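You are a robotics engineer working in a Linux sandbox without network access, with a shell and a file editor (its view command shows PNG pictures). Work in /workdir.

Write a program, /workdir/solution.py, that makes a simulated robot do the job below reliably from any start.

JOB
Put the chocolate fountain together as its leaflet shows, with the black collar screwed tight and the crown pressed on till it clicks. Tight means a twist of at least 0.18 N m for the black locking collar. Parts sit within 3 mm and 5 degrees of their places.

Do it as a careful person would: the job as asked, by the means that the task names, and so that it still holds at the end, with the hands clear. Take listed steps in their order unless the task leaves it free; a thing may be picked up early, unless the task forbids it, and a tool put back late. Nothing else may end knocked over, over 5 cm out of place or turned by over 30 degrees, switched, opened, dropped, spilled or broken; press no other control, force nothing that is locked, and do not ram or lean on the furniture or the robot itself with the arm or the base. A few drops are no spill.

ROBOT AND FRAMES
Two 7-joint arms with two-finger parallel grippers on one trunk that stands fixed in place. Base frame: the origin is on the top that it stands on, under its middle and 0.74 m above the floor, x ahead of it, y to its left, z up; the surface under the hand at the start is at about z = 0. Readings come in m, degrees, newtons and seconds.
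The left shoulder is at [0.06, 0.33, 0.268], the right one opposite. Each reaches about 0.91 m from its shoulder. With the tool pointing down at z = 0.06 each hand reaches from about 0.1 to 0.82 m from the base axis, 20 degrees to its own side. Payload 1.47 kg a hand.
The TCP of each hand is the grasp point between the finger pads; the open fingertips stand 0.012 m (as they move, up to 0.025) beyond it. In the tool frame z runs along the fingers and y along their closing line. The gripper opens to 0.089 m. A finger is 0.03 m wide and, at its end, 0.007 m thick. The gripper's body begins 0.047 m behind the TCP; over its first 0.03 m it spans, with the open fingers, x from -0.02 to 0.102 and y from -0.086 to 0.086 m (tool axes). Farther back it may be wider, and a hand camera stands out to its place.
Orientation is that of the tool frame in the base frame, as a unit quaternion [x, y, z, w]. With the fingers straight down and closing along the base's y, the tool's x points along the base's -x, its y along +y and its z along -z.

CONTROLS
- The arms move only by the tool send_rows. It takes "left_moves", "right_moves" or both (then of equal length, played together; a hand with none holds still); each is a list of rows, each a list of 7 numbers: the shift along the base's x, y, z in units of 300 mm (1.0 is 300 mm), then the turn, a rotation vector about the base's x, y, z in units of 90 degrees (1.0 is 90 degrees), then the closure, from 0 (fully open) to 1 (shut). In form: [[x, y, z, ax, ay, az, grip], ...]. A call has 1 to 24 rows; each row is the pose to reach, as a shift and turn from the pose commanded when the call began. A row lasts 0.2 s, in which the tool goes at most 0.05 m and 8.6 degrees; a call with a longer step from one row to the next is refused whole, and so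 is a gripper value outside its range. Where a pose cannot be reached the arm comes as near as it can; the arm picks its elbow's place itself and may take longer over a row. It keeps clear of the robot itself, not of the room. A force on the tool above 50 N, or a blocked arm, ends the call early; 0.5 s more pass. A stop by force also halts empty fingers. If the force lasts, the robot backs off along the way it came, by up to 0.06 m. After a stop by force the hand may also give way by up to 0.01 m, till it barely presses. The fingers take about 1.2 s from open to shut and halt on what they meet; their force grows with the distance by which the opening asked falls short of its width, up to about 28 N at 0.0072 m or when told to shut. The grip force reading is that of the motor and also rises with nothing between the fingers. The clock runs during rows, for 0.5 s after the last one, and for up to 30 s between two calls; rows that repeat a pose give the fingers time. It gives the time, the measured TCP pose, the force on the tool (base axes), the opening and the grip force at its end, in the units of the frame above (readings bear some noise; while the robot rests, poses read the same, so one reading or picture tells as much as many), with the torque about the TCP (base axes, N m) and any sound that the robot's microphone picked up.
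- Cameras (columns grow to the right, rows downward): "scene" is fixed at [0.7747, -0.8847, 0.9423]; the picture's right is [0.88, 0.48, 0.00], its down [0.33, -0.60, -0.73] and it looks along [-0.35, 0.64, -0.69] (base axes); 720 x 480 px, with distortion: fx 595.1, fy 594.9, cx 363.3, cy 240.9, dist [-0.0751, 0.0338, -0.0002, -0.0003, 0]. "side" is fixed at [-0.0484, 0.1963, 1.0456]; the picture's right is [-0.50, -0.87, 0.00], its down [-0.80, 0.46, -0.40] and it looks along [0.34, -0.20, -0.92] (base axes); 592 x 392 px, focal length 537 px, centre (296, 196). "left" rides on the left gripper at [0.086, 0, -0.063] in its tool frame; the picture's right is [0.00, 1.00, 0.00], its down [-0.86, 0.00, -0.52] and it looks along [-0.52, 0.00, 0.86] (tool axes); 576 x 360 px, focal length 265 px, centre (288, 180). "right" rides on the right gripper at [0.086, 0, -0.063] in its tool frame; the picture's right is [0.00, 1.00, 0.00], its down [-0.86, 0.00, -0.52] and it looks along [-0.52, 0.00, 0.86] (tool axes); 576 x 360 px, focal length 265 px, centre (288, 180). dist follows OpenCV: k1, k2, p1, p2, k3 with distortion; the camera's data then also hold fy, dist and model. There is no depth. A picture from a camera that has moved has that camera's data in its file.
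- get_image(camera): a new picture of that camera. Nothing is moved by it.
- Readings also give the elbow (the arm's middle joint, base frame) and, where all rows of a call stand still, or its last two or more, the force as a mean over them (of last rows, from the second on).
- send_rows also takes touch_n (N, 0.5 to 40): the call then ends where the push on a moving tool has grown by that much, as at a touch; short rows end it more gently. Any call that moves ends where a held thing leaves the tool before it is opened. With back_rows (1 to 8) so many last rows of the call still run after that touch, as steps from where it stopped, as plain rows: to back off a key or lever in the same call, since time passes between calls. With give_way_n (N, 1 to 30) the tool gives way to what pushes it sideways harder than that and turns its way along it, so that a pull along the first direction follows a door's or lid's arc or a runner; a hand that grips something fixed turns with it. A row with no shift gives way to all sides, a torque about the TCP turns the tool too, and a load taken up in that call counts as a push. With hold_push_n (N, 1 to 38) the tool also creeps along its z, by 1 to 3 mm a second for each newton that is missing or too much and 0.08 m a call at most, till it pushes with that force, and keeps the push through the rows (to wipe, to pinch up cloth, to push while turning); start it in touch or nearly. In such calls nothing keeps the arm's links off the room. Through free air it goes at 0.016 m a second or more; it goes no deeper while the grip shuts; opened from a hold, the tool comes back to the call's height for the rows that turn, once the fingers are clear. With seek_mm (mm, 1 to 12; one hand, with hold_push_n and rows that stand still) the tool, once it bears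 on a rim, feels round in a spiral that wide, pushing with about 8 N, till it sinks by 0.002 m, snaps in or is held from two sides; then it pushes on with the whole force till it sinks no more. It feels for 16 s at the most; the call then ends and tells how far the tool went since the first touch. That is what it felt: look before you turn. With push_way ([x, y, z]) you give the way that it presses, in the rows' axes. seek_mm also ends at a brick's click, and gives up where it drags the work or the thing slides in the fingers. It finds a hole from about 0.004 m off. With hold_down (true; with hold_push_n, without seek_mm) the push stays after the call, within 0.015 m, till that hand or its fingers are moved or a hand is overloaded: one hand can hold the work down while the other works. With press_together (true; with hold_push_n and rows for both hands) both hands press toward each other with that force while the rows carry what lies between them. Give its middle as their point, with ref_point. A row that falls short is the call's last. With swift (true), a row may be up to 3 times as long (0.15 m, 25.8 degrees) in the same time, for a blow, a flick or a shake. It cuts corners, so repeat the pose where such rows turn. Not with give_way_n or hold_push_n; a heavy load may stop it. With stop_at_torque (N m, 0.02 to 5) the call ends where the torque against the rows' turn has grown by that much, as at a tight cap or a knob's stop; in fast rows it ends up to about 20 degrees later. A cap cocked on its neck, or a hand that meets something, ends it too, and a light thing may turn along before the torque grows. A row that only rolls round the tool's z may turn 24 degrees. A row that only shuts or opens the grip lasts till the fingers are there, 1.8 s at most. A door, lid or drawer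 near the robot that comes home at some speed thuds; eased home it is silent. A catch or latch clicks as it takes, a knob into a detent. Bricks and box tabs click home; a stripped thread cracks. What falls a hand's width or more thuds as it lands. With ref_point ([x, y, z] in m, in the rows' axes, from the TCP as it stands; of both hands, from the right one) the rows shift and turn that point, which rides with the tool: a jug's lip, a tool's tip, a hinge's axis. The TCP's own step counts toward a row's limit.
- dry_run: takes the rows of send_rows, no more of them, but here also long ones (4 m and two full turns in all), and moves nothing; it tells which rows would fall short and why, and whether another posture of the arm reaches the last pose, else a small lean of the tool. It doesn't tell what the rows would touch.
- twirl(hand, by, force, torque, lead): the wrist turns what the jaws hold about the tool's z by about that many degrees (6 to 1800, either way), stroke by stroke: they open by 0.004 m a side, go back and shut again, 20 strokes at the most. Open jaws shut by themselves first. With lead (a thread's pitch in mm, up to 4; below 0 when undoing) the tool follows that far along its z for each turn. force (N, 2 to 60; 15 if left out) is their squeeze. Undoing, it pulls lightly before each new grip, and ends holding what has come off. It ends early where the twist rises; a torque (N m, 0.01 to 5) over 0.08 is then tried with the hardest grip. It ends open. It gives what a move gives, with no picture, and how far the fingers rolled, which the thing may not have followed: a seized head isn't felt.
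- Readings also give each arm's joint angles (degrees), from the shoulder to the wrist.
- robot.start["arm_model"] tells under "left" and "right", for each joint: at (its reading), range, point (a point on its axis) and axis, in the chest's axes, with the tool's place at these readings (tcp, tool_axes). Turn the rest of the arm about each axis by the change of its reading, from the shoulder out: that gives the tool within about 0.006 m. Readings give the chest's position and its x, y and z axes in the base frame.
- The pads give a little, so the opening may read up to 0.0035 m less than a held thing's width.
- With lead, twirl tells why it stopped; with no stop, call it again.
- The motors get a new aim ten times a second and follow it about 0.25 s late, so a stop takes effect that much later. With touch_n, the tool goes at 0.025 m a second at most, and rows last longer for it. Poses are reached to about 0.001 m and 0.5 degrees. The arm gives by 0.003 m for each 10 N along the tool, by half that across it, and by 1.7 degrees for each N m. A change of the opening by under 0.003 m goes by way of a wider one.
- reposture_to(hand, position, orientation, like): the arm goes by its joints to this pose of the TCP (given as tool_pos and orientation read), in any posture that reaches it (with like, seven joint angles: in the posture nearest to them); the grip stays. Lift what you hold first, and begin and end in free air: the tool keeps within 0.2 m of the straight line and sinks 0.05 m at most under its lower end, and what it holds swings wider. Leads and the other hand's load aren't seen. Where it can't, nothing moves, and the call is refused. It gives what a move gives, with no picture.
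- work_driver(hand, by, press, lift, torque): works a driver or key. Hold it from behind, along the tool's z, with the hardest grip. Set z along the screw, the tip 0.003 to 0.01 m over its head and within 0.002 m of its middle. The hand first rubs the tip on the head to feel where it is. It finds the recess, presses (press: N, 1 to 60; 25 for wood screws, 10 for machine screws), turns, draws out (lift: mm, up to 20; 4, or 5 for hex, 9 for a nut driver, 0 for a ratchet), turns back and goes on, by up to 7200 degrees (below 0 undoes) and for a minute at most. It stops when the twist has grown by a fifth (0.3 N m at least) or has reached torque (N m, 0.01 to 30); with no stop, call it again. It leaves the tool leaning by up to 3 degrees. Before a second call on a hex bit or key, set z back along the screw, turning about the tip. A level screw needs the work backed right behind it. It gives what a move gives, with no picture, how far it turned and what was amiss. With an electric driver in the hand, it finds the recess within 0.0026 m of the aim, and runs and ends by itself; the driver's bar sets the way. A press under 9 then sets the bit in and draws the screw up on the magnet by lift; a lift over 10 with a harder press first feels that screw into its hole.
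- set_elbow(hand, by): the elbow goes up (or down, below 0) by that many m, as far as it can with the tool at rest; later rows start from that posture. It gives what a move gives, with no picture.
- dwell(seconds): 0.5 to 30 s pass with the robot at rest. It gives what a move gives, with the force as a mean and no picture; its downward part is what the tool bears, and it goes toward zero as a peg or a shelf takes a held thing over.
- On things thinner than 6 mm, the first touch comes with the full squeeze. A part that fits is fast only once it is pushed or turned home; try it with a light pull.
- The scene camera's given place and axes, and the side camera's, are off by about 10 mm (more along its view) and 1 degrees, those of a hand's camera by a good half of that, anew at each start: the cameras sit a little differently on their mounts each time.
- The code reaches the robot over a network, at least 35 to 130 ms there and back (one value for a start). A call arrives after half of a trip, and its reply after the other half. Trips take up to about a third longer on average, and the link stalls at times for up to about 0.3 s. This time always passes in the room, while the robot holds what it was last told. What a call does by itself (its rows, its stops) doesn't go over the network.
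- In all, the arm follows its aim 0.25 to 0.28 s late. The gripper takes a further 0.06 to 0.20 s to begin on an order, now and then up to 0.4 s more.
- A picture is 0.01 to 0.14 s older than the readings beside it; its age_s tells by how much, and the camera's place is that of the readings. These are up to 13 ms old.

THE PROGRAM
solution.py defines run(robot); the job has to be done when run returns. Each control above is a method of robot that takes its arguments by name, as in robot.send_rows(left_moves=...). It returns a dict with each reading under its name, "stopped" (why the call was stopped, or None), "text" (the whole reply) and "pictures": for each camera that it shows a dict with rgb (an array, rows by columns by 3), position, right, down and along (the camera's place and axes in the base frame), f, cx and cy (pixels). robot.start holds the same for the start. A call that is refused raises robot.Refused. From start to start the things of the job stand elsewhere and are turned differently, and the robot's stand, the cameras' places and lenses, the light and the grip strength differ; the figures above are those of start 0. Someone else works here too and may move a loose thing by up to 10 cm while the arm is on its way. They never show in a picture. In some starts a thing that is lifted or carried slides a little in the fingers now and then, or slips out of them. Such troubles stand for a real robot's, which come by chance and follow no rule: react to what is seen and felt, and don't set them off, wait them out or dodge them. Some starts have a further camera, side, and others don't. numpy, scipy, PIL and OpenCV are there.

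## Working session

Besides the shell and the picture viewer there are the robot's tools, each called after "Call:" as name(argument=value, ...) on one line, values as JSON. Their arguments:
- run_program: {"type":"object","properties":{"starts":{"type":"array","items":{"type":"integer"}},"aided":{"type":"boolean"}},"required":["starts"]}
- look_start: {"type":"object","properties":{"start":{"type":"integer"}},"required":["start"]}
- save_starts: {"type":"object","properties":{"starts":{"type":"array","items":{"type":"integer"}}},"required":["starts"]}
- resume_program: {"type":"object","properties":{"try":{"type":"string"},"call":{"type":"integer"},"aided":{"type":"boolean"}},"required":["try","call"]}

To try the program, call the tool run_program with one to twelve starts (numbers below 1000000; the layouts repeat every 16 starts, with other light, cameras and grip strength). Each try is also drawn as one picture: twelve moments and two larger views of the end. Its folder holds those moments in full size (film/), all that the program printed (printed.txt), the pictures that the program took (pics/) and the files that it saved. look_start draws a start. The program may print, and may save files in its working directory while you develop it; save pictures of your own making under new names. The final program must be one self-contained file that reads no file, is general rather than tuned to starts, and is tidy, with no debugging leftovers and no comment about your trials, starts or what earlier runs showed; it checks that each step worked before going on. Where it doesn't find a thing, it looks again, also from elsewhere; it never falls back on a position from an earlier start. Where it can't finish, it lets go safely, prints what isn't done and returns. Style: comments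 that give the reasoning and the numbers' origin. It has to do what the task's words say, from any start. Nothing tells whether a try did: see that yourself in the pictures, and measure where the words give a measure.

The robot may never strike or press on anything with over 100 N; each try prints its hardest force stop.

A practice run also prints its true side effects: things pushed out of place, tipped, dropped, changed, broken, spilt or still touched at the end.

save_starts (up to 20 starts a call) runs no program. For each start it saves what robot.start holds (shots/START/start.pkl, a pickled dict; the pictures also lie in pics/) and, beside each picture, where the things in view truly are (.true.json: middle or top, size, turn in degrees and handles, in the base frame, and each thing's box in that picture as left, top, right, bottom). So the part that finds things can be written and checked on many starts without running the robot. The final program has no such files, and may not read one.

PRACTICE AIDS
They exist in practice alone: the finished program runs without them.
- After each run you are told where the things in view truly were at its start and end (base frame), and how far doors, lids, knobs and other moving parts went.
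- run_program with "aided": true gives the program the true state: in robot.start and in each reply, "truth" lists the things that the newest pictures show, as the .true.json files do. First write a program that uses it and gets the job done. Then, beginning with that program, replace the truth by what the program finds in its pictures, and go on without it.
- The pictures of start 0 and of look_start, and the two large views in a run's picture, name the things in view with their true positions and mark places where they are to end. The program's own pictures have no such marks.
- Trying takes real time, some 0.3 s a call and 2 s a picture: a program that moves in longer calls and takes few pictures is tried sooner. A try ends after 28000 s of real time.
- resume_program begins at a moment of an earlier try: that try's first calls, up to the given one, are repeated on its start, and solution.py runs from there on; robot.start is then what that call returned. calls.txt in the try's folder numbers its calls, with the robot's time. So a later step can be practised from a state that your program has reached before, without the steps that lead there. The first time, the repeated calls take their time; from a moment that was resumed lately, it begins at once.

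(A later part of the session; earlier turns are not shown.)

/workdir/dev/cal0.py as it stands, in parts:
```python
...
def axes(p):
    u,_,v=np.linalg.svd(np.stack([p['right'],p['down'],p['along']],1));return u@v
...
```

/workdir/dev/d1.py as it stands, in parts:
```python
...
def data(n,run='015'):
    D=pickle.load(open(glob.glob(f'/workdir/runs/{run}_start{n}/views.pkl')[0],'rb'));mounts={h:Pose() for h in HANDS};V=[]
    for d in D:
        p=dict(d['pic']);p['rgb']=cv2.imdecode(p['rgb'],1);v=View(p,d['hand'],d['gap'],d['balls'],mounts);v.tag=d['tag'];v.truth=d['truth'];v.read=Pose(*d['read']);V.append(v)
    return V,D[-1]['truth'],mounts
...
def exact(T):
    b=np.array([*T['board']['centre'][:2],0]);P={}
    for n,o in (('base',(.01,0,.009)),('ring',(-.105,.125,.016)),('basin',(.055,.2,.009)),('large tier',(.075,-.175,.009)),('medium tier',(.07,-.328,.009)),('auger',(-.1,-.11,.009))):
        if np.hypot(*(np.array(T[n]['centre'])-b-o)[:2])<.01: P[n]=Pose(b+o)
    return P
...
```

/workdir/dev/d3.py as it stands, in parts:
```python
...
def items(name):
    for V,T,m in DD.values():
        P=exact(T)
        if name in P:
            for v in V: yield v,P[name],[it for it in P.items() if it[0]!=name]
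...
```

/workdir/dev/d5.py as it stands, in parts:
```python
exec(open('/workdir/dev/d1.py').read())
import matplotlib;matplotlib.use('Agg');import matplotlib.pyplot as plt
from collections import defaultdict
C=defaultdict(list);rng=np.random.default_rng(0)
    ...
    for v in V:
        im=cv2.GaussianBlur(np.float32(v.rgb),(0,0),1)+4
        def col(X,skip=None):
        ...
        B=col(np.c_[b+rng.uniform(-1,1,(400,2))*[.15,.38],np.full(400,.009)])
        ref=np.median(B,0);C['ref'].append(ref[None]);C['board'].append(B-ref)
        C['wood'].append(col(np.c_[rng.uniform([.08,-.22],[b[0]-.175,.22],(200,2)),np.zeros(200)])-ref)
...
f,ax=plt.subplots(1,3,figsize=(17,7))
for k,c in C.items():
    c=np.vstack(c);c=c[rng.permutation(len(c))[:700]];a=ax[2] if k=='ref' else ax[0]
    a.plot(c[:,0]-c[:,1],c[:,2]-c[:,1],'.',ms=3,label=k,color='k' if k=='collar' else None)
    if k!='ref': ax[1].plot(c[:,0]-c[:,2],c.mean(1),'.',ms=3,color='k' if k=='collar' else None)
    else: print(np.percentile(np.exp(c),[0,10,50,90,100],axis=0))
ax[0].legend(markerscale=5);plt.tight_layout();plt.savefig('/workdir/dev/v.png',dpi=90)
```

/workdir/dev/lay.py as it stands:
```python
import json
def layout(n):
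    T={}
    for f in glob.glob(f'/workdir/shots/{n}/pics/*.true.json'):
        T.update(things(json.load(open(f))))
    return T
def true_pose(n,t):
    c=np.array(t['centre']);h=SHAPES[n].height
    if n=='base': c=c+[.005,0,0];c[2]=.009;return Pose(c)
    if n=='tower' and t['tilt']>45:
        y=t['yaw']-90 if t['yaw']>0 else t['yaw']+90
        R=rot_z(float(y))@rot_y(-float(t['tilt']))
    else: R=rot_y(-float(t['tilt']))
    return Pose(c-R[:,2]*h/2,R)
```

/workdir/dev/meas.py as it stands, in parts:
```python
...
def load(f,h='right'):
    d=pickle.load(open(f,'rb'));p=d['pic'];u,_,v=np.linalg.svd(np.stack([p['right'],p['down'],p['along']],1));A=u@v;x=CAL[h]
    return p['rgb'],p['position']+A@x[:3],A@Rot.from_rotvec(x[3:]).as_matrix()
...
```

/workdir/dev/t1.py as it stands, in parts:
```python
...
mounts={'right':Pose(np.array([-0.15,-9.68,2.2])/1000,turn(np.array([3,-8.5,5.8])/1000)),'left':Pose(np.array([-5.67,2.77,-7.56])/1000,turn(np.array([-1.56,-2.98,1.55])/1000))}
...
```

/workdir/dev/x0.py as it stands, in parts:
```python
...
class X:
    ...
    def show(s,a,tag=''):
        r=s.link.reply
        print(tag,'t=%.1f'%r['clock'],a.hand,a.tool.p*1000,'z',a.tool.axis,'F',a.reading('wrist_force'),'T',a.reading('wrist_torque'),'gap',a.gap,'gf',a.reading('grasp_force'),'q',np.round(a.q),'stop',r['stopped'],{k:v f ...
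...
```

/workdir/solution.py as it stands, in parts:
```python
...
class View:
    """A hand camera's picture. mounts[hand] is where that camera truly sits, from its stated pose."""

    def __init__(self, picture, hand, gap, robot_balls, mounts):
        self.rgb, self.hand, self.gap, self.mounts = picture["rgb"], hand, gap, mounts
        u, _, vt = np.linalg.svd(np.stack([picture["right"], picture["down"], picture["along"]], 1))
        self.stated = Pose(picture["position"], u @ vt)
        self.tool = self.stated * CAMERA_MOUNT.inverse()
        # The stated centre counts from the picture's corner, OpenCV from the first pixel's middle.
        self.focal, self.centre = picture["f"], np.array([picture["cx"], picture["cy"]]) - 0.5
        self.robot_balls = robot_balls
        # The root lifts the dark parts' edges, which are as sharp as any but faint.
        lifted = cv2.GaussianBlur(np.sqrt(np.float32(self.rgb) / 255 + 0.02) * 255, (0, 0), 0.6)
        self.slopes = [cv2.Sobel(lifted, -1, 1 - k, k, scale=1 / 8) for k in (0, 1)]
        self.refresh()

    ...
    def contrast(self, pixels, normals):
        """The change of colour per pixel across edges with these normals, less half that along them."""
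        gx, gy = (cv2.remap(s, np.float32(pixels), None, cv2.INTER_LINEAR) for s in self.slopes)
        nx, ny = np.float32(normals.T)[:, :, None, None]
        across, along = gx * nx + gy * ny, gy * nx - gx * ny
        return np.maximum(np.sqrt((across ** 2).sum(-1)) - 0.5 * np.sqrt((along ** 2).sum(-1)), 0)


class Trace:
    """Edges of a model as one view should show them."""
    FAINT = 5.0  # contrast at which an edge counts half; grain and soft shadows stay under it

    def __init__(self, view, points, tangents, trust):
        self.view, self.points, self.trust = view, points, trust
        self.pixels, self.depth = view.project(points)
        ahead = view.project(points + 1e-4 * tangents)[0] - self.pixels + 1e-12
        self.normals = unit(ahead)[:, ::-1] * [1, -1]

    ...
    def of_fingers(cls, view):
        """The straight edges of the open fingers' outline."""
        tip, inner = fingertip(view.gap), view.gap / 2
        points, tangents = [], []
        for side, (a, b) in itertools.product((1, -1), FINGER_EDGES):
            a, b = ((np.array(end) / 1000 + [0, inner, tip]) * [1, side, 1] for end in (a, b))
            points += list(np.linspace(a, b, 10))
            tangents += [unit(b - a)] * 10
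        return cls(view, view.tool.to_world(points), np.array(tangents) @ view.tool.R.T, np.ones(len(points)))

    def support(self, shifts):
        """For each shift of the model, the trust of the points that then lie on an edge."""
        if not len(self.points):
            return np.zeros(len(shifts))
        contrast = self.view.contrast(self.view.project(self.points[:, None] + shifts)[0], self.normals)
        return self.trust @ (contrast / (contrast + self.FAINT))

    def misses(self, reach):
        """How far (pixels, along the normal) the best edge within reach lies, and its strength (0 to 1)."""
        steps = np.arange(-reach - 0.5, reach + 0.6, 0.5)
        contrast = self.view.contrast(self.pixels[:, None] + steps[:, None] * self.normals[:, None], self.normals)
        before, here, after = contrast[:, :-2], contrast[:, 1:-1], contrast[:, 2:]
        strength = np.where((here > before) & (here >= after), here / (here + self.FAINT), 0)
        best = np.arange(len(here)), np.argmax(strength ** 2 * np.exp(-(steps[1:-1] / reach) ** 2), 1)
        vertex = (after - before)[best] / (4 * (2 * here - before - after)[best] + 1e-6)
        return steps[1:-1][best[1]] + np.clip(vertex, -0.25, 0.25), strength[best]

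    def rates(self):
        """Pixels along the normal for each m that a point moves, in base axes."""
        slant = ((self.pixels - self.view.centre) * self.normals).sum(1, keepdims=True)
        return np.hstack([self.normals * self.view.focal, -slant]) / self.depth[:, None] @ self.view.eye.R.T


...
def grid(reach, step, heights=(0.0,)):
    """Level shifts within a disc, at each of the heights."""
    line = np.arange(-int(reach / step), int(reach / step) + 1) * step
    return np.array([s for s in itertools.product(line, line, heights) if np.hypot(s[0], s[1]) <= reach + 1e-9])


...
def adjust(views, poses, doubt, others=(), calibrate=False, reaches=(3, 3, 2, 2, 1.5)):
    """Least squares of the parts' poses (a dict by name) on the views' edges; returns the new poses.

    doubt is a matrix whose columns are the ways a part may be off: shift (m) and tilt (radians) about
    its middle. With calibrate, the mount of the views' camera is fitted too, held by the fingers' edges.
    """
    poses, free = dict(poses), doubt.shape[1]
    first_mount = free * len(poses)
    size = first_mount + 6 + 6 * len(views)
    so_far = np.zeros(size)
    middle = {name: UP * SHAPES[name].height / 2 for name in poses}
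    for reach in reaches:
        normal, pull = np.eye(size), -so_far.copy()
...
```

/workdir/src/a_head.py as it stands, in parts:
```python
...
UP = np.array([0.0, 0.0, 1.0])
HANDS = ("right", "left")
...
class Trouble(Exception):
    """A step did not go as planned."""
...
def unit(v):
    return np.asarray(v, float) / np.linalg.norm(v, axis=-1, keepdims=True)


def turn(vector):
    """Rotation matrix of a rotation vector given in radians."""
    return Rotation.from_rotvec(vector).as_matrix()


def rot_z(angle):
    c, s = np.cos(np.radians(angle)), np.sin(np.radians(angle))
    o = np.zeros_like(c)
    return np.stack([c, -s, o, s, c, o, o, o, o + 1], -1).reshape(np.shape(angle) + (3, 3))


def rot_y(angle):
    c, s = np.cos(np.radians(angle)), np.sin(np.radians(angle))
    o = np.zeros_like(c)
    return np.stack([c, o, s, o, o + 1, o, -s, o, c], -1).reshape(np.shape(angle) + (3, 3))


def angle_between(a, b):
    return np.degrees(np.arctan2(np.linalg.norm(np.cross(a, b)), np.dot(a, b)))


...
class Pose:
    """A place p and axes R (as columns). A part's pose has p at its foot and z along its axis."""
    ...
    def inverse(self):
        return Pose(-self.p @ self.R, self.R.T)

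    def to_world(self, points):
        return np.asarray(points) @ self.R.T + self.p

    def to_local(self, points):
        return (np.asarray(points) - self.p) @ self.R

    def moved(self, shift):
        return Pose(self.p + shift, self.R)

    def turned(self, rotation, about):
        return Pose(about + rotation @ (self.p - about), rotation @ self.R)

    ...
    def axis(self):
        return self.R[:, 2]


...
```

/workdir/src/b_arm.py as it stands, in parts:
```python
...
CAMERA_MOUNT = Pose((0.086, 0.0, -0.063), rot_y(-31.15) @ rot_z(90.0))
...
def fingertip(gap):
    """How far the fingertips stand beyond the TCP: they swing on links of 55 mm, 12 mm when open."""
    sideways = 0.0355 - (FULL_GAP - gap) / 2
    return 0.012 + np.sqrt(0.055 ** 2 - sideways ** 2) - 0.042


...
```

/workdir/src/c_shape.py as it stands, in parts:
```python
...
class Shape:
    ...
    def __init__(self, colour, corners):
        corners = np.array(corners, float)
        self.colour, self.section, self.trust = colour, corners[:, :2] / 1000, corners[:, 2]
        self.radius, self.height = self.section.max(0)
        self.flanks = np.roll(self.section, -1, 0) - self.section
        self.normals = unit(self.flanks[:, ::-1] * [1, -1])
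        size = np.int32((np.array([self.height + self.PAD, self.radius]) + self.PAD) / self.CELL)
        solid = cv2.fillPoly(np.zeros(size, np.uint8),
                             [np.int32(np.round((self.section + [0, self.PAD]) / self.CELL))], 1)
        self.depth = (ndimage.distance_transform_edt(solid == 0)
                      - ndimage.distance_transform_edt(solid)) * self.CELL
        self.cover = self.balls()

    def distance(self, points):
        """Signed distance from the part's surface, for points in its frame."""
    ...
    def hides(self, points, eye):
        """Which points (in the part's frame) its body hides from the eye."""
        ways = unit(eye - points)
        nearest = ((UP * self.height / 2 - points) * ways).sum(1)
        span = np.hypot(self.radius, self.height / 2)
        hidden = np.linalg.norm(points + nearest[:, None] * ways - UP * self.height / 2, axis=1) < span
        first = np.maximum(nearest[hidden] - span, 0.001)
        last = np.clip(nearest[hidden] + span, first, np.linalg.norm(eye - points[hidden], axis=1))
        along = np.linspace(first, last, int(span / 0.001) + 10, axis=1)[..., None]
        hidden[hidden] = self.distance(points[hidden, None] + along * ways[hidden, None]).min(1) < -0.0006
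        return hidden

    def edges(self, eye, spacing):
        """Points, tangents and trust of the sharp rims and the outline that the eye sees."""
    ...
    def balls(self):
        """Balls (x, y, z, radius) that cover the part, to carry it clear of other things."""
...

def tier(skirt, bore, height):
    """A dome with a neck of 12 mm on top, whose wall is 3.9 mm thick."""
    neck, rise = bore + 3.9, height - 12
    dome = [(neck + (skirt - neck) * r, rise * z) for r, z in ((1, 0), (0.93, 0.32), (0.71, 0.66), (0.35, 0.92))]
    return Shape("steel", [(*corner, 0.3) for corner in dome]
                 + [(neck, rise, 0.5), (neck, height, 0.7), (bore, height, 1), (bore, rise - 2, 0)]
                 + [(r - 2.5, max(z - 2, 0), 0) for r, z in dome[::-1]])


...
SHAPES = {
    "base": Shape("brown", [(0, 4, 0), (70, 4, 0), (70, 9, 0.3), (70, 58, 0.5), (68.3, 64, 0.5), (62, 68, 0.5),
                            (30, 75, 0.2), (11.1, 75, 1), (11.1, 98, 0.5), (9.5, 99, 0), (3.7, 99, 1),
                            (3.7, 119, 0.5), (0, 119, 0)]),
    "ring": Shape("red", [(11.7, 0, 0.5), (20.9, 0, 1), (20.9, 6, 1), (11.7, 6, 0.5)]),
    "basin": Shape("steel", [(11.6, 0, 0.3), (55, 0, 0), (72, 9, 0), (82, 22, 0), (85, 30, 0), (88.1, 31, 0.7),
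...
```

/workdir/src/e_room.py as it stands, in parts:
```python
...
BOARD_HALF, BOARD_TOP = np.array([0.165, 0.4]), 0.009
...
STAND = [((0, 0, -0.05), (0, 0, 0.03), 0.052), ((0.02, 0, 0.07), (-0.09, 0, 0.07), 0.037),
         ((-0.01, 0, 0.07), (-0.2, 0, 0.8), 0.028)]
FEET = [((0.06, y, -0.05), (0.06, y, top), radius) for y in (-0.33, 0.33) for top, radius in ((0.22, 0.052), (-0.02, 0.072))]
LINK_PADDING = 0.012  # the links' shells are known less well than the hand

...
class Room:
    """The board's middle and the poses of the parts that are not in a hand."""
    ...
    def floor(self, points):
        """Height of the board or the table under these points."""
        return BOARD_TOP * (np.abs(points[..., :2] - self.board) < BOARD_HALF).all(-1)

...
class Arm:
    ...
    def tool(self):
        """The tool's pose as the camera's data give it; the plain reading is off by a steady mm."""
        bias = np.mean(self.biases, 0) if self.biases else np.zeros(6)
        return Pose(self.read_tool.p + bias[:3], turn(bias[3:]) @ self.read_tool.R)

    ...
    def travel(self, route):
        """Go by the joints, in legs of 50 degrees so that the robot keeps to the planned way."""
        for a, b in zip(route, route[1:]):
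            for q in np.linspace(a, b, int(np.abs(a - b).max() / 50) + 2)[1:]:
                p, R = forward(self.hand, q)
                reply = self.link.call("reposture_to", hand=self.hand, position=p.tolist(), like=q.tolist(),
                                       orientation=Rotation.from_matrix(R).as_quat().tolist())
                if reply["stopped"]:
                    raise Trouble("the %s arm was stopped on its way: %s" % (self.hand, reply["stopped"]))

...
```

View /workdir/dev/v.png

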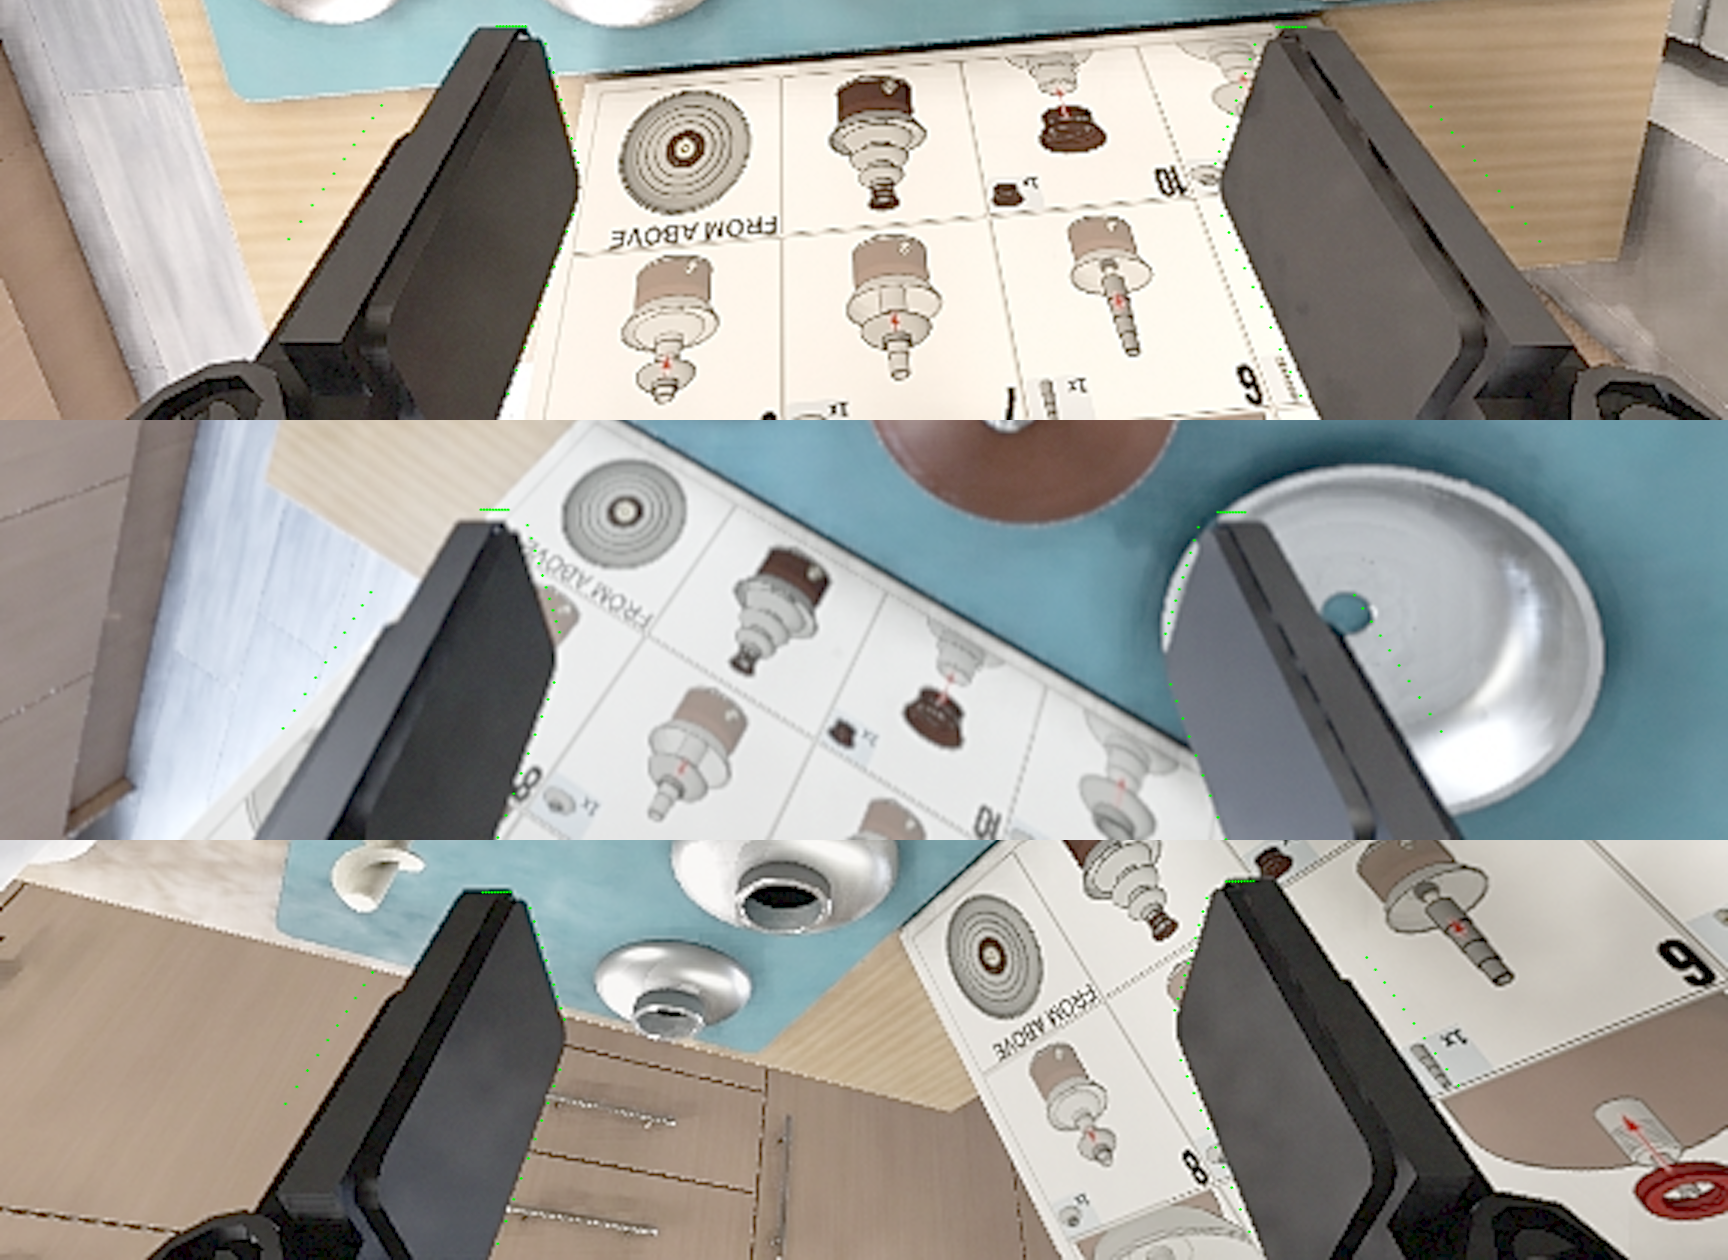

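```bash
cd /workdir; python3 - <<'E'
s=open('dev/d5.py').read()
s=s.replace("import matplotlib;matplotlib.use('Agg');import matplotlib.pyplot as plt\n","").replace("ref=np.median(B,0);C['ref'].append(ref[None]);","ref=np.median(B,0);C['ref'].append(ref[None]);ref=ref*0;").replace("(0,0),1)+4","(0,0),1)+10")
s=s[:s.index("f,ax=")]+'''
for k,c in C.items():
    c=np.vstack(c);f=np.c_[c[:,0]-c[:,1],c[:,2]-c[:,1],c.mean(1)];print('%-7s'%k,*[np.percentile(f[:,i],[2,15,50,85,98]) for i in range(3)])
pickle.dump(dict(C),open('/workdir/dev/colours.pkl','wb'))
'''
open('dev/d5.py','w').write(s)
E
python3 dev/d5.py
```

```text
ref     [-0.51 -0.48 -0.43 -0.38 -0.34] [0.02 0.04 0.07 0.11 0.15] [4.26 4.45 4.62 4.79 4.95]
board   [-0.56 -0.5  -0.44 -0.35  0.  ] [-0.03  0.03  0.07  0.11  0.16] [3.49 4.2  4.6  4.87 5.12]
wood    [0.04 0.12 0.19 0.25 0.31] [-0.42 -0.35 -0.29 -0.17 -0.08] [3.78 4.51 4.9  5.13 5.37]
ring    [0.54 1.   1.24 1.33 1.42] [-0.17 -0.14 -0.09 -0.01  0.06] [3.23 4.02 4.35 4.52 4.68]
steel   [-0.2  -0.04  0.01  0.06  0.12] [-0.13 -0.07 -0.02  0.02  0.07] [3.97 4.45 4.88 5.41 5.58]
auger   [-0.11 -0.03  0.03  0.07  0.12] [-0.21 -0.16 -0.11 -0.05  0.01] [3.91 4.51 4.99 5.33 5.54]
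tower   [-0.63 -0.18  0.02  0.13  0.25] [-0.35 -0.18 -0.05  0.02  0.11] [3.7  4.1  4.57 5.32 5.57]
collar  [-0.1   0.    0.06  0.16  0.24] [-0.28 -0.15 -0.04  0.01  0.08] [2.4  2.5  3.31 4.31 4.87]
crown   [-0.1   0.13  0.37  0.59  0.74] [-0.39 -0.27 -0.12 -0.02  0.06] [2.42 2.57 3.03 3.7  4.79]
base    [0.04 0.25 0.5  0.63 0.71] [-0.44 -0.36 -0.23 -0.09  0.02] [3.16 3.65 3.98 4.52 5.16]
```

```bash
cd /workdir; cp -r src /tmp/src_old; python3 - <<'E'
s=open('src/c_shape.py').read()
s=s.replace('''        self.cover = self.balls()
''','''        self.middle = UP * self.height / 2
        self.cover, self.body = self.balls(), self.inner_points(60)
''')
s=s.replace("((UP * self.height / 2 - points) * ways)","((self.middle - points) * ways)").replace("* ways - UP * self.height / 2, axis=1)","* ways - self.middle, axis=1)")
s=s.replace('''

def tier(skirt''','''
    def inner_points(self, count):
        """Points spread evenly through the part's material: from any side they show its colour."""
        row, column = np.nonzero(self.depth < -0.0008)
        share = np.cumsum(column + 1.0) / np.sum(column + 1.0)
        chosen = np.searchsorted(share, (np.arange(count) + 0.5) / count)
        r, phi = column[chosen] * self.CELL, 2.4 * np.arange(count)  # 2.4 radians: the golden angle
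        return np.stack([r * np.cos(phi), r * np.sin(phi), row[chosen] * self.CELL - self.PAD], 1)

    def resting(self, tilt, heading):
        """Its pose when it rests on z = 0, tilted toward this heading, with its middle over the origin."""
        R = rot_z(float(heading)) @ rot_y(float(tilt))
        lowest = (self.section[:, 1] * R[2, 2] - self.section[:, 0] * abs(R[2, 0])).min()
        return Pose(-(R @ self.middle) * [1, 1, 0] - UP * lowest, R)


def tier(skirt''')
open('src/c_shape.py','w').write(s)
E
cat > src/d_vision.py <<'E'

# --------------------------------------------------------------------------------------- seeing

# Colours as (log red/green, log blue/green, mean log level): their middles and spreads under the
# room's lights. Steel mirrors what is round it, so it spreads the most.
COLOURS = {"teal": ((-0.44, 0.07, 4.5), (0.08, 0.06, 0.5)), "red": ((1.15, -0.08, 4.25), (0.22, 0.09, 0.4)),
           "steel": ((-0.01, -0.03, 4.85), (0.07, 0.055, 0.5)), "cream": ((0.03, -0.11, 4.95), (0.05, 0.05, 0.4)),
           "black": ((0.04, -0.03, 2.7), (0.08, 0.08, 0.4)), "dark": ((0.36, -0.12, 3.0), (0.18, 0.11, 0.36)),
           "brown": ((0.5, -0.22, 3.95), (0.11, 0.11, 0.35))}
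# Pieces of a finger's outline (mm; across, outward from the pad, beyond the tip).
FINGER_EDGES = (((-15.5, 0.4, -28), (-15.5, 0.4, -5)), ((-11, 0.75, 0), (11, 0.75, 0)),
                ((14.5, 3, -1.1), (14.5, 7, -1.1)), ((15, 7.3, -11), (15, 7.3, -3)))
# A hand camera's stated pose is steady to 0.15 mm and 0.04 degrees, its mount off by 6 mm and 0.6.
VIEW_NOISE = np.array([0.00015] * 3 + [0.0007] * 3)
MOUNT_ERROR = np.array([0.006] * 3 + [0.01] * 3)
# The ways a part may be off, as columns of shift (m) and tilt (radians) about its middle.
ANY_WAY = np.diag([0.004] * 3 + [0.15] * 3)
ANY_SHIFT, LEVEL_SHIFT = ANY_WAY[:, :3], ANY_WAY[:, :2]


class View:
    """A hand camera's picture. mounts[hand] is where that camera truly sits, from its stated pose."""

    def __init__(self, picture, hand, gap, robot_balls, mounts):
        self.rgb, self.hand, self.gap, self.mounts = picture["rgb"], hand, gap, mounts
        u, _, vt = np.linalg.svd(np.stack([picture["right"], picture["down"], picture["along"]], 1))
        self.stated = Pose(picture["position"], u @ vt)
        self.tool = self.stated * CAMERA_MOUNT.inverse()
        # The stated centre counts from the picture's corner, OpenCV from the first pixel's middle.
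        self.focal, self.centre = picture["f"], np.array([picture["cx"], picture["cy"]]) - 0.5
        self.robot_balls = robot_balls
        # Dividing by the brightness round about lifts the dark parts' edges, which are sharp but faint.
        smooth = cv2.GaussianBlur(np.float32(self.rgb), (0, 0), 0.6)
        light = np.sqrt(cv2.GaussianBlur(smooth.mean(2), (0, 0), 4) / 64 + 0.08)[..., None]
        self.slopes = [cv2.Sobel(smooth, -1, 1 - k, k, scale=1 / 8) / light for k in (0, 1)]
        red, green, blue = np.moveaxis(np.log(cv2.GaussianBlur(smooth, (0, 0), 0.8) + 10), -1, 0)
        self.tints = np.stack([red - green, blue - green, (red + green + blue) / 3], -1)
        self.refresh()

    def refresh(self):
        """Take up the newest calibration, and note how far each pixel sees before it meets the robot."""
        self.eye = self.stated * self.mounts[self.hand]
        self.free = np.full(self.rgb.shape[:2], 9, np.float32)
        pixels, depths = self.project(self.robot_balls[:, :3])
        for i in np.argsort(-depths):
            radius, stretch = self.robot_balls[i, 3], np.hypot(self.focal, np.linalg.norm(pixels[i] - self.centre))
            if depths[i] > radius:
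                cv2.circle(self.free, np.int32(pixels[i]).tolist(), int(stretch * radius / depths[i]), depths[i], -1)
        tip, inner = fingertip(self.gap), self.gap / 2
        for side, (thick, end) in itertools.product((1, -1), ((0.008, tip), (0.011, tip - 0.011), (0.03, tip - 0.05))):
            box = itertools.product((-0.017, 0.017), side * np.array([inner - 0.0004, inner + thick + 0.001]),
                                    (end + 0.001, -0.047))
            corners = self.project(self.tool.to_world(list(box)))[0]
            cv2.fillConvexPoly(self.free, cv2.convexHull(np.int32(np.round(corners))), 0)
        self.free[[0, 1, -2, -1]] = self.free[:, [0, 1, -2, -1]] = 0

    def project(self, points):
        local = self.eye.to_local(points)
        depth = local[..., 2]
        return local[..., :2] / np.maximum(depth, 0.01)[..., None] * self.focal + self.centre, depth

    def pixels_of(self, points):
        """Rows and columns of these points, and which of them are in view."""
        pixels, depth = self.project(points)
        column, row = np.moveaxis(np.int32(np.clip(pixels + 0.5, 0, np.array(self.free.shape[::-1]) - 1)), -1, 0)
        return (row, column), (self.free[row, column] > depth) & (depth > 0.02)

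    def sees(self, points, others=()):
        """Which points are in view; others are (name, pose) of parts that may hide them."""
        seen = self.pixels_of(points)[1]
        for name, pose in others:
            seen[seen] = ~SHAPES[name].hides(pose.to_local(points[seen]), pose.to_local(self.eye.p))
        return seen

    def likeness(self, pixels, colour):
        """How like this colour the pixels are, 0 to 1; it halves at 2.5 times the colour's spread."""
        middle, spread = np.float32(COLOURS[colour])
        return 1 / (1 + (((self.tints[pixels] - middle) / (2.5 * spread)) ** 2).sum(-1) ** 2)

    def contrast(self, pixels, normals):
        """The change of colour per pixel across edges with these normals, less half that along them."""
        gx, gy = (cv2.remap(s, np.float32(pixels), None, cv2.INTER_LINEAR) for s in self.slopes)
        nx, ny = np.float32(normals.T)[:, :, None, None]
        across, along = gx * nx + gy * ny, gy * nx - gx * ny
        return np.maximum(np.sqrt((across ** 2).sum(-1)) - 0.5 * np.sqrt((along ** 2).sum(-1)), 0)


class Trace:
    """Edges of a model as one view should show them."""
    FAINT = 5.0  # contrast at which an edge counts half; grain and soft shadows stay under it

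    def __init__(self, view, points, tangents, trust):
        self.view, self.points, self.trust = view, points, trust
        self.pixels, self.depth = view.project(points)
        ahead = view.project(points + 1e-4 * tangents)[0] - self.pixels + 1e-12
        self.normals = unit(ahead)[:, ::-1] * [1, -1]

    @classmethod
    def of_part(cls, view, name, pose, others=(), every=2.0):
        """One point for so many pixels of edge."""
        shape, eye = SHAPES[name], pose.to_local(view.eye.p)
        points, tangents, trust = shape.edges(eye, every * np.linalg.norm(eye - shape.middle) / view.focal)
        points, tangents = pose.to_world(points), tangents @ pose.R.T
        keep = view.sees(points, others)
        trace = cls(view, points[keep], tangents[keep], trust[keep])
        trace.index = shape.last_index[keep]  # DEV
        return trace

    @classmethod
    def of_fingers(cls, view):
        """The straight edges of the open fingers' outline."""
        tip, inner = fingertip(view.gap), view.gap / 2
        points, tangents = [], []
        for side, (a, b) in itertools.product((1, -1), FINGER_EDGES):
            a, b = ((np.array(end) / 1000 + [0, inner, tip]) * [1, side, 1] for end in (a, b))
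            points += list(np.linspace(a, b, 10))
            tangents += [unit(b - a)] * 10
        return cls(view, view.tool.to_world(points), np.array(tangents) @ view.tool.R.T, np.ones(len(points)))

    def support(self, shifts):
        """For each shift of the model, the trust of the points that then lie on an edge."""
        if not len(self.points):
            return np.zeros(len(shifts))
        contrast = self.view.contrast(self.view.project(self.points[:, None] + shifts)[0], self.normals)
        return self.trust @ (contrast / (contrast + self.FAINT))

    def misses(self, reach):
        """How far (pixels, along the normal) the best edge within reach lies, and its strength (0 to 1)."""
        steps = np.arange(-reach - 0.5, reach + 0.6, 0.5)
        contrast = self.view.contrast(self.pixels[:, None] + steps[:, None] * self.normals[:, None], self.normals)
        before, here, after = contrast[:, :-2], contrast[:, 1:-1], contrast[:, 2:]
        strength = np.where((here > before) & (here >= after), here / (here + self.FAINT), 0)
        best = np.arange(len(here)), np.argmax(strength ** 2 * np.exp(-(steps[1:-1] / reach) ** 2), 1)
        vertex = (after - before)[best] / (4 * (2 * here - before - after)[best] + 1e-6)
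        return steps[1:-1][best[1]] + np.clip(vertex, -0.25, 0.25), strength[best]

    def rates(self):
        """Pixels along the normal for each m that a point moves, in base axes."""
        slant = ((self.pixels - self.view.centre) * self.normals).sum(1, keepdims=True)
        return np.hstack([self.normals * self.view.focal, -slant]) / self.depth[:, None] @ self.view.eye.R.T


def grid(reach, step, heights=(0.0,)):
    """Level shifts within a disc, at each of the heights."""
    line = np.arange(-int(reach / step), int(reach / step) + 1) * step
    return np.array([s for s in itertools.product(line, line, heights) if np.hypot(s[0], s[1]) <= reach + 1e-9])


def agreement(views, name, pose, others=(), shifts=np.zeros((1, 3)), every=2.0):
    """For each shift of a part, the share of its edges that the pictures bear out."""
    traces = [Trace.of_part(view, name, pose, others, every) for view in views]
    # The added trust keeps a few lucky points of a part that is barely in view from counting.
    return sum(t.support(shifts) for t in traces) / (sum(t.trust.sum() for t in traces) + 16 / every)


def match(views, name, pose, others=()):
    """How well the pictures show this part at this pose, by its edges and its colour, 0 to 1."""
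    body = pose.to_world(SHAPES[name].body)
    likeness = np.concatenate([view.likeness(view.pixels_of(body)[0], SHAPES[name].colour)[view.sees(body, others)]
                               for view in views])
    return agreement(views, name, pose, others)[0] * np.sqrt(likeness.sum() / (len(likeness) + 1))


def adjust(views, poses, doubt, others=(), calibrate=False, reaches=(3, 3, 2, 2, 1.5)):
    """Least squares of the parts' poses (a dict by name) on the views' edges; returns the new poses.

    With calibrate, the mount of the views' camera is fitted too, held by the fingers' edges.
    """
    poses, free = dict(poses), doubt.shape[1]
    first_mount = free * len(poses)
    size = first_mount + 6 + 6 * len(views)
    so_far = np.zeros(size)
    for reach in reaches:
        normal, pull = np.eye(size), -so_far.copy()
        for v, view in enumerate(views):
            for k, name in enumerate(list(poses) + ["fingers"] * calibrate):
                if name == "fingers":
                    trace = Trace.of_fingers(view)
                else:
                    trace = Trace.of_part(view, name, poses[name],
                                          list(others) + [item for item in poses.items() if item[0] != name])
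                if not len(trace.points):
                    continue
                miss, strength = trace.misses(reach)
                rates, rows = trace.rates(), np.zeros((len(miss), size))
                by_eye = -np.hstack([rates @ view.eye.R, np.cross(trace.points - view.eye.p, rates) @ view.eye.R])
                rows[:, first_mount:first_mount + 6] = by_eye * MOUNT_ERROR * calibrate
                if name != "fingers":
                    lever = trace.points - poses[name].to_world(SHAPES[name].middle)
                    rows[:, free * k:free * (k + 1)] = np.hstack([rates, np.cross(lever, rates)]) @ doubt
                    rows[:, first_mount + 6 * (v + 1):first_mount + 6 * (v + 2)] = by_eye * VIEW_NOISE
                weight = trace.trust * strength ** 2 / (1 + (2.5 * miss / reach) ** 2)
                normal += rows.T @ (rows * weight[:, None])
                pull += rows.T @ (weight * miss)
        step = np.linalg.solve(normal, pull)
        so_far[:first_mount] += step[:first_mount]
        for k, (name, pose) in enumerate(poses.items()):
            change = doubt @ step[free * k:free * (k + 1)]
            poses[name] = pose.turned(turn(change[3:]), pose.to_world(SHAPES[name].middle)).moved(change[:3])
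        if calibrate:
            change = step[first_mount:first_mount + 6] * MOUNT_ERROR
            views[0].mounts[views[0].hand] *= Pose(change[:3], turn(change[3:]))
            for view in views:
                view.refresh()
    return poses


def fit(views, name, guesses, shifts, doubt, others=()):
    """The pose that suits the pictures best: the best of these guesses and shifts, then adjusted."""
    scores = np.array([agreement(views, name, guess, others, shifts, every=4.0) for guess in guesses])
    best, shift = np.unravel_index(scores.argmax(), scores.shape)
    return adjust(views, {name: guesses[best].moved(shifts[shift])}, doubt, others, reaches=(4, 3, 2, 2, 1.5))[name]


def find_fingers(views):
    """Set the mount of these views' camera roughly, by where its open fingers show."""
    shifts = grid(0.013, 0.0007, np.arange(-0.012, 0.0121, 0.0015))
    support = sum(Trace.of_fingers(view).support(shifts @ view.eye.R.T) for view in views)
    views[0].mounts[views[0].hand] *= Pose(-shifts[support.argmax()])
    for view in views:
        view.refresh()
    adjust(views, {}, LEVEL_SHIFT, calibrate=True)


def colour_map(views, points, colour):
    """How like this colour the points look in the views that see them, 0 to 1."""
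    total, count = 0.0, 0.4  # a point that only one view sees counts less
    for view in views:
        pixels, seen = view.pixels_of(points)
        total, count = total + seen * view.likeness(pixels, colour), count + seen
    return total / count
E
cat > dev/d6.py <<'E'
exec(open('/workdir/dev/d1.py').read())
M=pickle.load(open('/workdir/dev/mounts.pkl','rb'))
for n in range(12):
    V,T,m=data(n);t=time.time()
    for h in HANDS:
        find_fingers([v for v in V if v.hand==h and v.tag=='survey']);d=Pose(*M[n][h]).inverse()*m[h]
        print(n,h,d.p*1000,Rotation.from_matrix(d.R).as_rotvec()*1000,'%.1f s'%(time.time()-t))
E
python3 dev/d6.py
```

```text
0 right [ 0.21  0.27 -0.25] [ 3.35 -1.98 -0.14] 17.6 s
0 left [-0.83  0.08  0.14] [ 0.32  5.82 -0.92] 20.7 s
1 right [ 0.41 -0.9   0.37] [-9.73 -3.35  0.45] 2.4 s
1 left [-0.27  0.24 -0.1 ] [ 2.72  2.48 -1.29] 3.1 s
2 right [ 0.12 -0.49  0.08] [-4.41 -1.33 -0.03] 4.8 s
2 left [-0.23  0.82 -0.47] [ 8.68  1.55 -0.78] 6.5 s
3 right [ 0.11 -0.69  0.38] [-7.6  -0.85  0.38] 3.4 s
3 left [-0.41 -0.28 -0.02] [-2.31  3.57 -0.2 ] 4.0 s
4 right [ 0.38  0.33 -0.08] [ 3.   -2.92  0.38] 0.7 s
4 left [-0.52  1.74 -0.57] [18.69  4.25 -0.37] 1.3 s
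5 right [ 0.51 -0.07 -0.04] [-0.85 -4.23  0.55] 1.3 s
5 left [-0.66  1.13 -0.55] [11.49  5.24 -1.73] 2.0 s
6 right [ 0.1   0.85 -0.18] [ 7.52 -0.71  0.72] 0.7 s
6 left [-0.47  1.19 -0.56] [12.59  3.82 -0.71] 1.4 s
7 right [ 0.05  1.95 -0.71] [19.04 -0.58 -0.37] 0.6 s
7 left [-0.11  1.09 -0.56] [11.25  1.01  0.32] 1.2 s
8 right [ 0.6  -0.29  0.1 ] [-3.03 -4.3   1.55] 0.7 s
8 left [-0.39 -0.49  0.14] [-4.53  3.25 -0.29] 1.3 s
9 right [ 0.58 -0.22  0.06] [-2.25 -4.16  1.55] 1.0 s
9 left [-0.69  0.25 -0.16] [ 3.12  5.55 -1.59] 1.6 s
10 right [0.35 0.12 0.07] [ 0.88 -2.51  0.85] 1.3 s
10 left [-0.18 -0.5   0.31] [-6.05  1.64  0.35] 1.9 s
11 right [ 0.33 -0.08 -0.05] [-0.32 -2.3   1.29] 1.0 s
11 left [-0.73  1.23 -0.31] [11.75  5.63 -1.48] 1.6 s
```

```bash
cd /workdir; python3 - <<'E'
s=open('src/d_vision.py').read()
s=s.replace('''        contrast = self.view.contrast(self.view.project(self.points[:, None] + shifts)[0], self.normals)
        return self.trust @ (contrast / (contrast + self.FAINT))
''','''        contrasts = (self.view.contrast(self.view.project(self.points[:, None] + some)[0], self.normals)
                     for some in np.split(shifts, range(300, len(shifts), 300)))
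        return np.concatenate([self.trust @ (c / (c + self.FAINT)) for c in contrasts])
''')
s=s[:s.index("def colour_map")]+'''class ColourMap:
    """Where over the table the views show a colour, in level slices; the masked parts don't count."""
    CELL, SLICE = 0.004, 0.008

    def __init__(self, views, colour, ground, masked=()):
        self.views, self.colour, self.ground, self.slices = views, colour, ground, {}
        self.masks = [np.ones(view.free.shape, np.uint8) for view in views]
        for (view, mask), (name, pose) in itertools.product(zip(views, self.masks), masked):
            pixels, depth = view.project(pose.to_world(SHAPES[name].cover[:, :3]))
            if depth.min() > 0.02:
                hull = cv2.convexHull(np.int32(pixels))
                cv2.polylines(cv2.fillConvexPoly(mask, hull, 0), [hull], True, 0, 5)

    @classmethod
    def area(cls, low, high):
        """Points at z = 0 that fill a rectangle."""
        x, y = np.meshgrid(*(np.arange(a, b, cls.CELL) for a, b in zip(low, high)), indexing="ij")
        return np.stack([x, y, 0 * x], -1)

    def at(self, height):
        level = int(round(height / self.SLICE))
        if level not in self.slices:
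            total, count = 0.0, 0.4  # a point that only one view sees counts less
            for view, mask in zip(self.views, self.masks):
                pixels, seen = view.pixels_of(self.ground + UP * level * self.SLICE)
                seen = seen * mask[pixels]
                total, count = total + seen * view.likeness(pixels, self.colour), count + seen
            self.slices[level] = total / count
        return self.slices[level]

    def places(self, name, attitudes, count):
        """The poses, among these attitudes all over the ground, at which a part covers most of the colour."""
        shape = SHAPES[name]
        scores = np.array([sum(ndimage.shift(self.at(z), -np.round([x / self.CELL, y / self.CELL]), order=0)
                               for x, y, z in attitude.to_world(shape.body)) for attitude in attitudes])
        for _ in range(count):
            k, *cell = np.unravel_index(scores.argmax(), scores.shape)
            if scores.max() < 0.2 * len(shape.body):
                return
            place = self.ground[tuple(cell)]
            yield attitudes[k].moved(place)
            scores[:, np.linalg.norm((self.ground - place)[..., :2], axis=-1) < 0.025] = 0


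def find_board(views):
    """The board's middle: where a rectangle of its size holds the most teal."""
    ground = ColourMap.area((0.0, -0.7), (0.75, 0.7))
    teal = ColourMap(views, "teal", ground).at(BOARD_TOP)
    held = ndimage.uniform_filter(np.minimum(teal, 0.5), np.int32(2 * BOARD_HALF / ColourMap.CELL))
    if held.max() < 0.2:
        raise Trouble("the teal board is not in sight")
    return ground[np.unravel_index(held.argmax(), held.shape)][:2]


def search(views, name, attitudes, ground, others):
    """The best match for a part resting anywhere on this ground, as (score, pose)."""
    shape, best = SHAPES[name], (0.0, None)
    # Small parts can lie in the basin or on the base, so these only mask their own colour.
    masked = [(other, pose) for other, pose in others
              if other not in ("base", "basin") or SHAPES[other].colour == shape.colour]
    for guess in ColourMap(views, shape.colour, ground, masked).places(name, attitudes, 6):
        middle = guess.to_world(shape.middle)
        if any(SHAPES[other].distance(pose.to_local(guess.to_world(shape.body))).min() < -0.012 for other, pose in others):
            continue
        near = sorted(views, key=lambda view: -view.sees(guess.to_world(shape.body), others).sum()
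                      / np.linalg.norm(view.eye.p - middle))[:3]
        # A part may lean on the board's edge or on a neighbour; a long one lying there may point a little aside.
        if guess.axis[2] ** 2 > 0.5:
            leans = [turn(rot_z(float(way))[0] * 0.25) for way in range(0, 360, 60) if shape.height < 0.05]
            guesses = [guess] + [guess.turned(lean, middle).moved(UP * 0.004) for lean in leans]
        else:
            guesses = [guess.turned(rot_z(float(way + end)), middle) for way in (-6, 0, 6) for end in (0, 180)]
        pose = fit(near, name, guesses, grid(0.012, 0.002), ANY_WAY, others)
        best = max(best, (match(near, name, pose, others), pose), key=lambda found: found[0])
    return best
'''
open('src/d_vision.py','w').write(s)
s=open('src/e_room.py').read()
s=s.replace("FEET = [","FIXED_BALLS = None\nFEET = [").replace("FIXED_BALLS = None\n","")
s=s.replace("LINK_PADDING =","FIXED_BALLS = balls([(np.multiply(a, 1000), np.multiply(b, 1000), 1000 * r - 5) for a, b, r in STAND + FEET[::2]])\nLINK_PADDING =")
open('src/e_room.py','w').write(s)
s=open('dev/d1.py').read()
s=s.replace("d['balls'],mounts","np.vstack([d['balls'],FIXED_BALLS]),mounts")
open('dev/d1.py','w').write(s)
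E
cat > dev/d7.py <<'E'
exec(open('/workdir/dev/d1.py').read())
M=pickle.load(open('/workdir/dev/mounts.pkl','rb'))
for n in map(int,sys.argv[1:]):
    V,T,m=data(n);t=time.time();S=[v for v in V if v.tag=='survey']
    for h in HANDS: find_fingers([v for v in S if v.hand==h])
    b=find_board(S);room=Room(b);out=['b %s'%((b-T['board']['centre'][:2])*1000)]
    ground=ColourMap.area(b+[-.43,-.44],b+[.25,.44]);ground[...,2]=room.floor(ground)
    P={'base':next(ColourMap(S,'brown',ground).places('base',[Pose()],1))};out.append(str((P['base'].p-exact(T)['base'].p)[:2]*1000))
    for h in HANDS:
        vs=[v for v in V if v.hand==h]
        P['base']=fit(vs,'base',[P['base']],grid(.016,.002),LEVEL_SHIFT)
        P=adjust(vs,P,LEVEL_SHIFT,calibrate=True,reaches=(8,6,4,3,2,2));d=Pose(*M[n][h]).inverse()*m[h]
        out.append('%s %s'%(Rotation.from_matrix(d.R).as_rotvec()*1000,(P['base'].p-exact(T)['base'].p)[:2]*1000))
    print(n,*out);out=[]
    for name in ('basin','large tier','medium tier','small tier','tower','auger','ring','crown','collar'):
        sh=SHAPES[name];t1=time.time();sc,p=search(V,name,[Pose()],ground,list(P.items()))
        if name=='tower':
            sc2,p2=search(V,name,[sh.resting(94,a) for a in range(0,360,15)],ground,list(P.items()));out.append('(%.2f)'%min(sc,sc2))
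            if sc2>sc: sc,p=sc2,p2
        if p is None: out.append(name+' NONE');continue
        P[name]=p;e=(p.to_world(sh.middle)-T[name]['centre'])*1000
        out.append('%s %.2f %.1f/%.0f'%(name[:3],sc,np.linalg.norm(e),angle_between(p.axis,UP)-T[name]['tilt']))
    print('   ',' | '.join(out),'%.0f s'%(time.time()-t))
E
export OMP_NUM_THREADS=1 OPENBLAS_NUM_THREADS=1; (python3 dev/d7.py 0 1 2 3 4 5 > /tmp/a.txt 2>&1 & python3 dev/d7.py 6 7 8 9 10 11 > /tmp/b.txt 2>&1; wait); cat /tmp/a.txt /tmp/b.txt
```

```text
0 b [1. 2.] [  9. -14.] [ 5.77 -0.46 -0.44] [-0.26  0.03] [ 3.71  1.64 -0.8 ] [-0.64  0.15]
    bas 0.74 2.5/0 | lar 0.70 2.4/1 | med 0.73 1.9/0 | sma 0.66 0.6/2 | (0.28) | tow 0.31 559.5/-1 | aug 0.35 285.5/1 | rin 0.80 2.5/1 | cro 0.68 2.2/2 | col 0.49 2.3/-1 19 s
1 b [3. 0.] [  3. -12.] [ 3.15 -1.19  0.12] [-0.82 -0.14] [ 0.37 -2.05 -0.  ] [ 0.4  -0.25]
    bas 0.84 1.9/0 | lar 0.71 1.5/1 | med 0.71 1.6/0 | sma 0.63 4.4/2 | (0.29) | tow 0.30 511.7/-93 | aug 0.34 339.2/1 | rin 0.75 1.5/3 | cro 0.58 1.6/0 | col 0.70 5.1/2 20 s
2 b [3. 2.] [  3. -10.] [ 4.83  1.48 -0.88] [-0.19 -0.23] [ 0.67 -1.85 -0.13] [-0.26 -0.97]
    bas 0.81 2.2/0 | lar 0.73 1.6/0 | med 0.72 2.6/2 | sma 0.31 624.3/2 | (0.30) | tow 0.32 405.2/93 | aug 0.40 298.0/1 | rin 0.82 2.4/2 | cro 0.61 3.5/2 | col 0.61 3.2/4 19 s
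3 b [5. 2.] [ 1. -2.] [5.11 0.33 0.22] [0.12 0.06] [ 0.5  -0.77  0.5 ] [0.41 0.46]
    bas 0.83 1.6/0 | lar 0.76 2.4/1 | med 0.75 1.9/1 | sma 0.48 382.6/4 | (0.32) | tow 0.41 387.5/92 | aug 0.57 1.0/0 | rin 0.81 2.4/1 | cro 0.59 3.7/-2 | col 0.60 3.1/0 19 s
4 b [-3. -2.] [-11.  -6.] [ 6.2  -1.64  0.33] [-0.49 -0.35] [ 1.85  1.4  -0.09] [-0.43  0.27]
    bas 0.80 2.0/0 | lar 0.71 2.9/0 | med 0.69 2.0/1 | sma 0.44 410.6/15 | (0.30) | tow 0.37 592.3/-2 | aug 0.49 1.6/1 | rin 0.82 1.6/2 | cro 0.50 2.0/3 | col 0.62 3.6/2 17 s
5 b [1. 2.] [-3. -6.] [ 2.9  -2.17  0.3 ] [-0.31 -0.91] [ 1.51 -1.11  0.06] [-0.2   0.44]
    bas 0.84 1.7/0 | lar 0.73 1.9/0 | med 0.76 1.9/1 | sma 0.33 449.8/18 | (0.27) | tow 0.34 594.4/-1 | aug 0.42 296.7/0 | rin 0.81 1.5/2 | cro 0.65 2.2/2 | col 0.57 2.4/1 19 s
6 b [1. 0.] [-7. -4.] [5.02 0.98 0.63] [0.07 0.5 ] [ 2.6  -1.57  0.89] [-0.96 -0.83]
    bas 0.76 2.1/0 | lar 0.68 1.5/2 | med 0.69 2.0/2 | sma 0.44 394.4/5 | (0.31) | tow 0.37 545.5/1 | aug 0.50 1.6/0 | rin 0.77 3.9/2 | cro 0.58 3.5/2 | col 0.55 1.4/1 20 s
7 b [-3.  2.] [ 9. -6.] [ 6.44 -2.97  0.39] [-1.12  0.45] [-0.45 -3.06  1.16] [-0.03 -0.95]
    bas 0.82 1.9/0 | lar 0.67 2.1/1 | med 0.43 224.2/16 | sma 0.31 579.4/4 | (0.32) | tow 0.39 542.6/-3 | aug 0.49 2.2/0 | rin 0.77 1.5/1 | cro 0.62 1.8/1 | col 0.53 1.1/1 18 s
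8 b [5. 0.] [13.  0.] [ 4.17 -0.25  0.74] [-0.71 -0.07] [-0.54 -2.3   1.28] [ 0.48 -0.58]
    bas 0.80 1.9/0 | lar 0.74 1.2/1 | med 0.52 229.3/14 | sma 0.37 629.5/13 | (0.29) | tow 0.40 544.7/3 | aug 0.43 2.3/0 | rin 0.80 1.1/5 | cro 0.56 3.6/-3 | col 0.56 2.0/2 18 s
9 b [1. 2.] [-3. -2.] [ 6.55 -0.74  0.87] [-0.28  0.51] [ 3.14 -0.11 -0.24] [-0.45 -0.81]
    bas 0.83 2.0/0 | lar 0.74 2.4/1 | med 0.72 1.7/1 | sma 0.40 397.6/6 | (0.29) | tow 0.37 475.6/-1 | aug 0.55 1.6/0 | rin 0.84 2.1/0 | cro 0.54 12.9/2 | col 0.55 2.4/1 19 s
10 b [5. 2.] [  1. -10.] [ 5.33 -2.65  1.02] [-0.   -1.06] [0.94 0.04 0.2 ] [0.53 0.09]
    bas 0.84 1.9/0 | lar 0.74 1.4/1 | med 0.72 2.1/1 | sma 0.48 425.8/12 | (0.28) | tow 0.38 482.6/94 | aug 0.49 1.5/0 | rin 0.84 1.6/1 | cro 0.61 2.7/1 | col 0.58 2.1/1 16 s
11 b [1. 4.] [-7. -8.] [ 2.9  -0.58  1.34] [ 0.04 -0.59] [ 0.68  1.54 -0.63] [-0.19  0.86]
    bas 0.79 1.2/0 | lar 0.73 1.4/1 | med 0.73 1.2/1 | sma 0.40 431.4/3 | (0.28) | tow 0.34 492.1/95 | aug 0.51 0.9/0 | rin 0.81 2.6/1 | cro 0.59 2.5/0 | col 0.53 3.6/4 16 s
```

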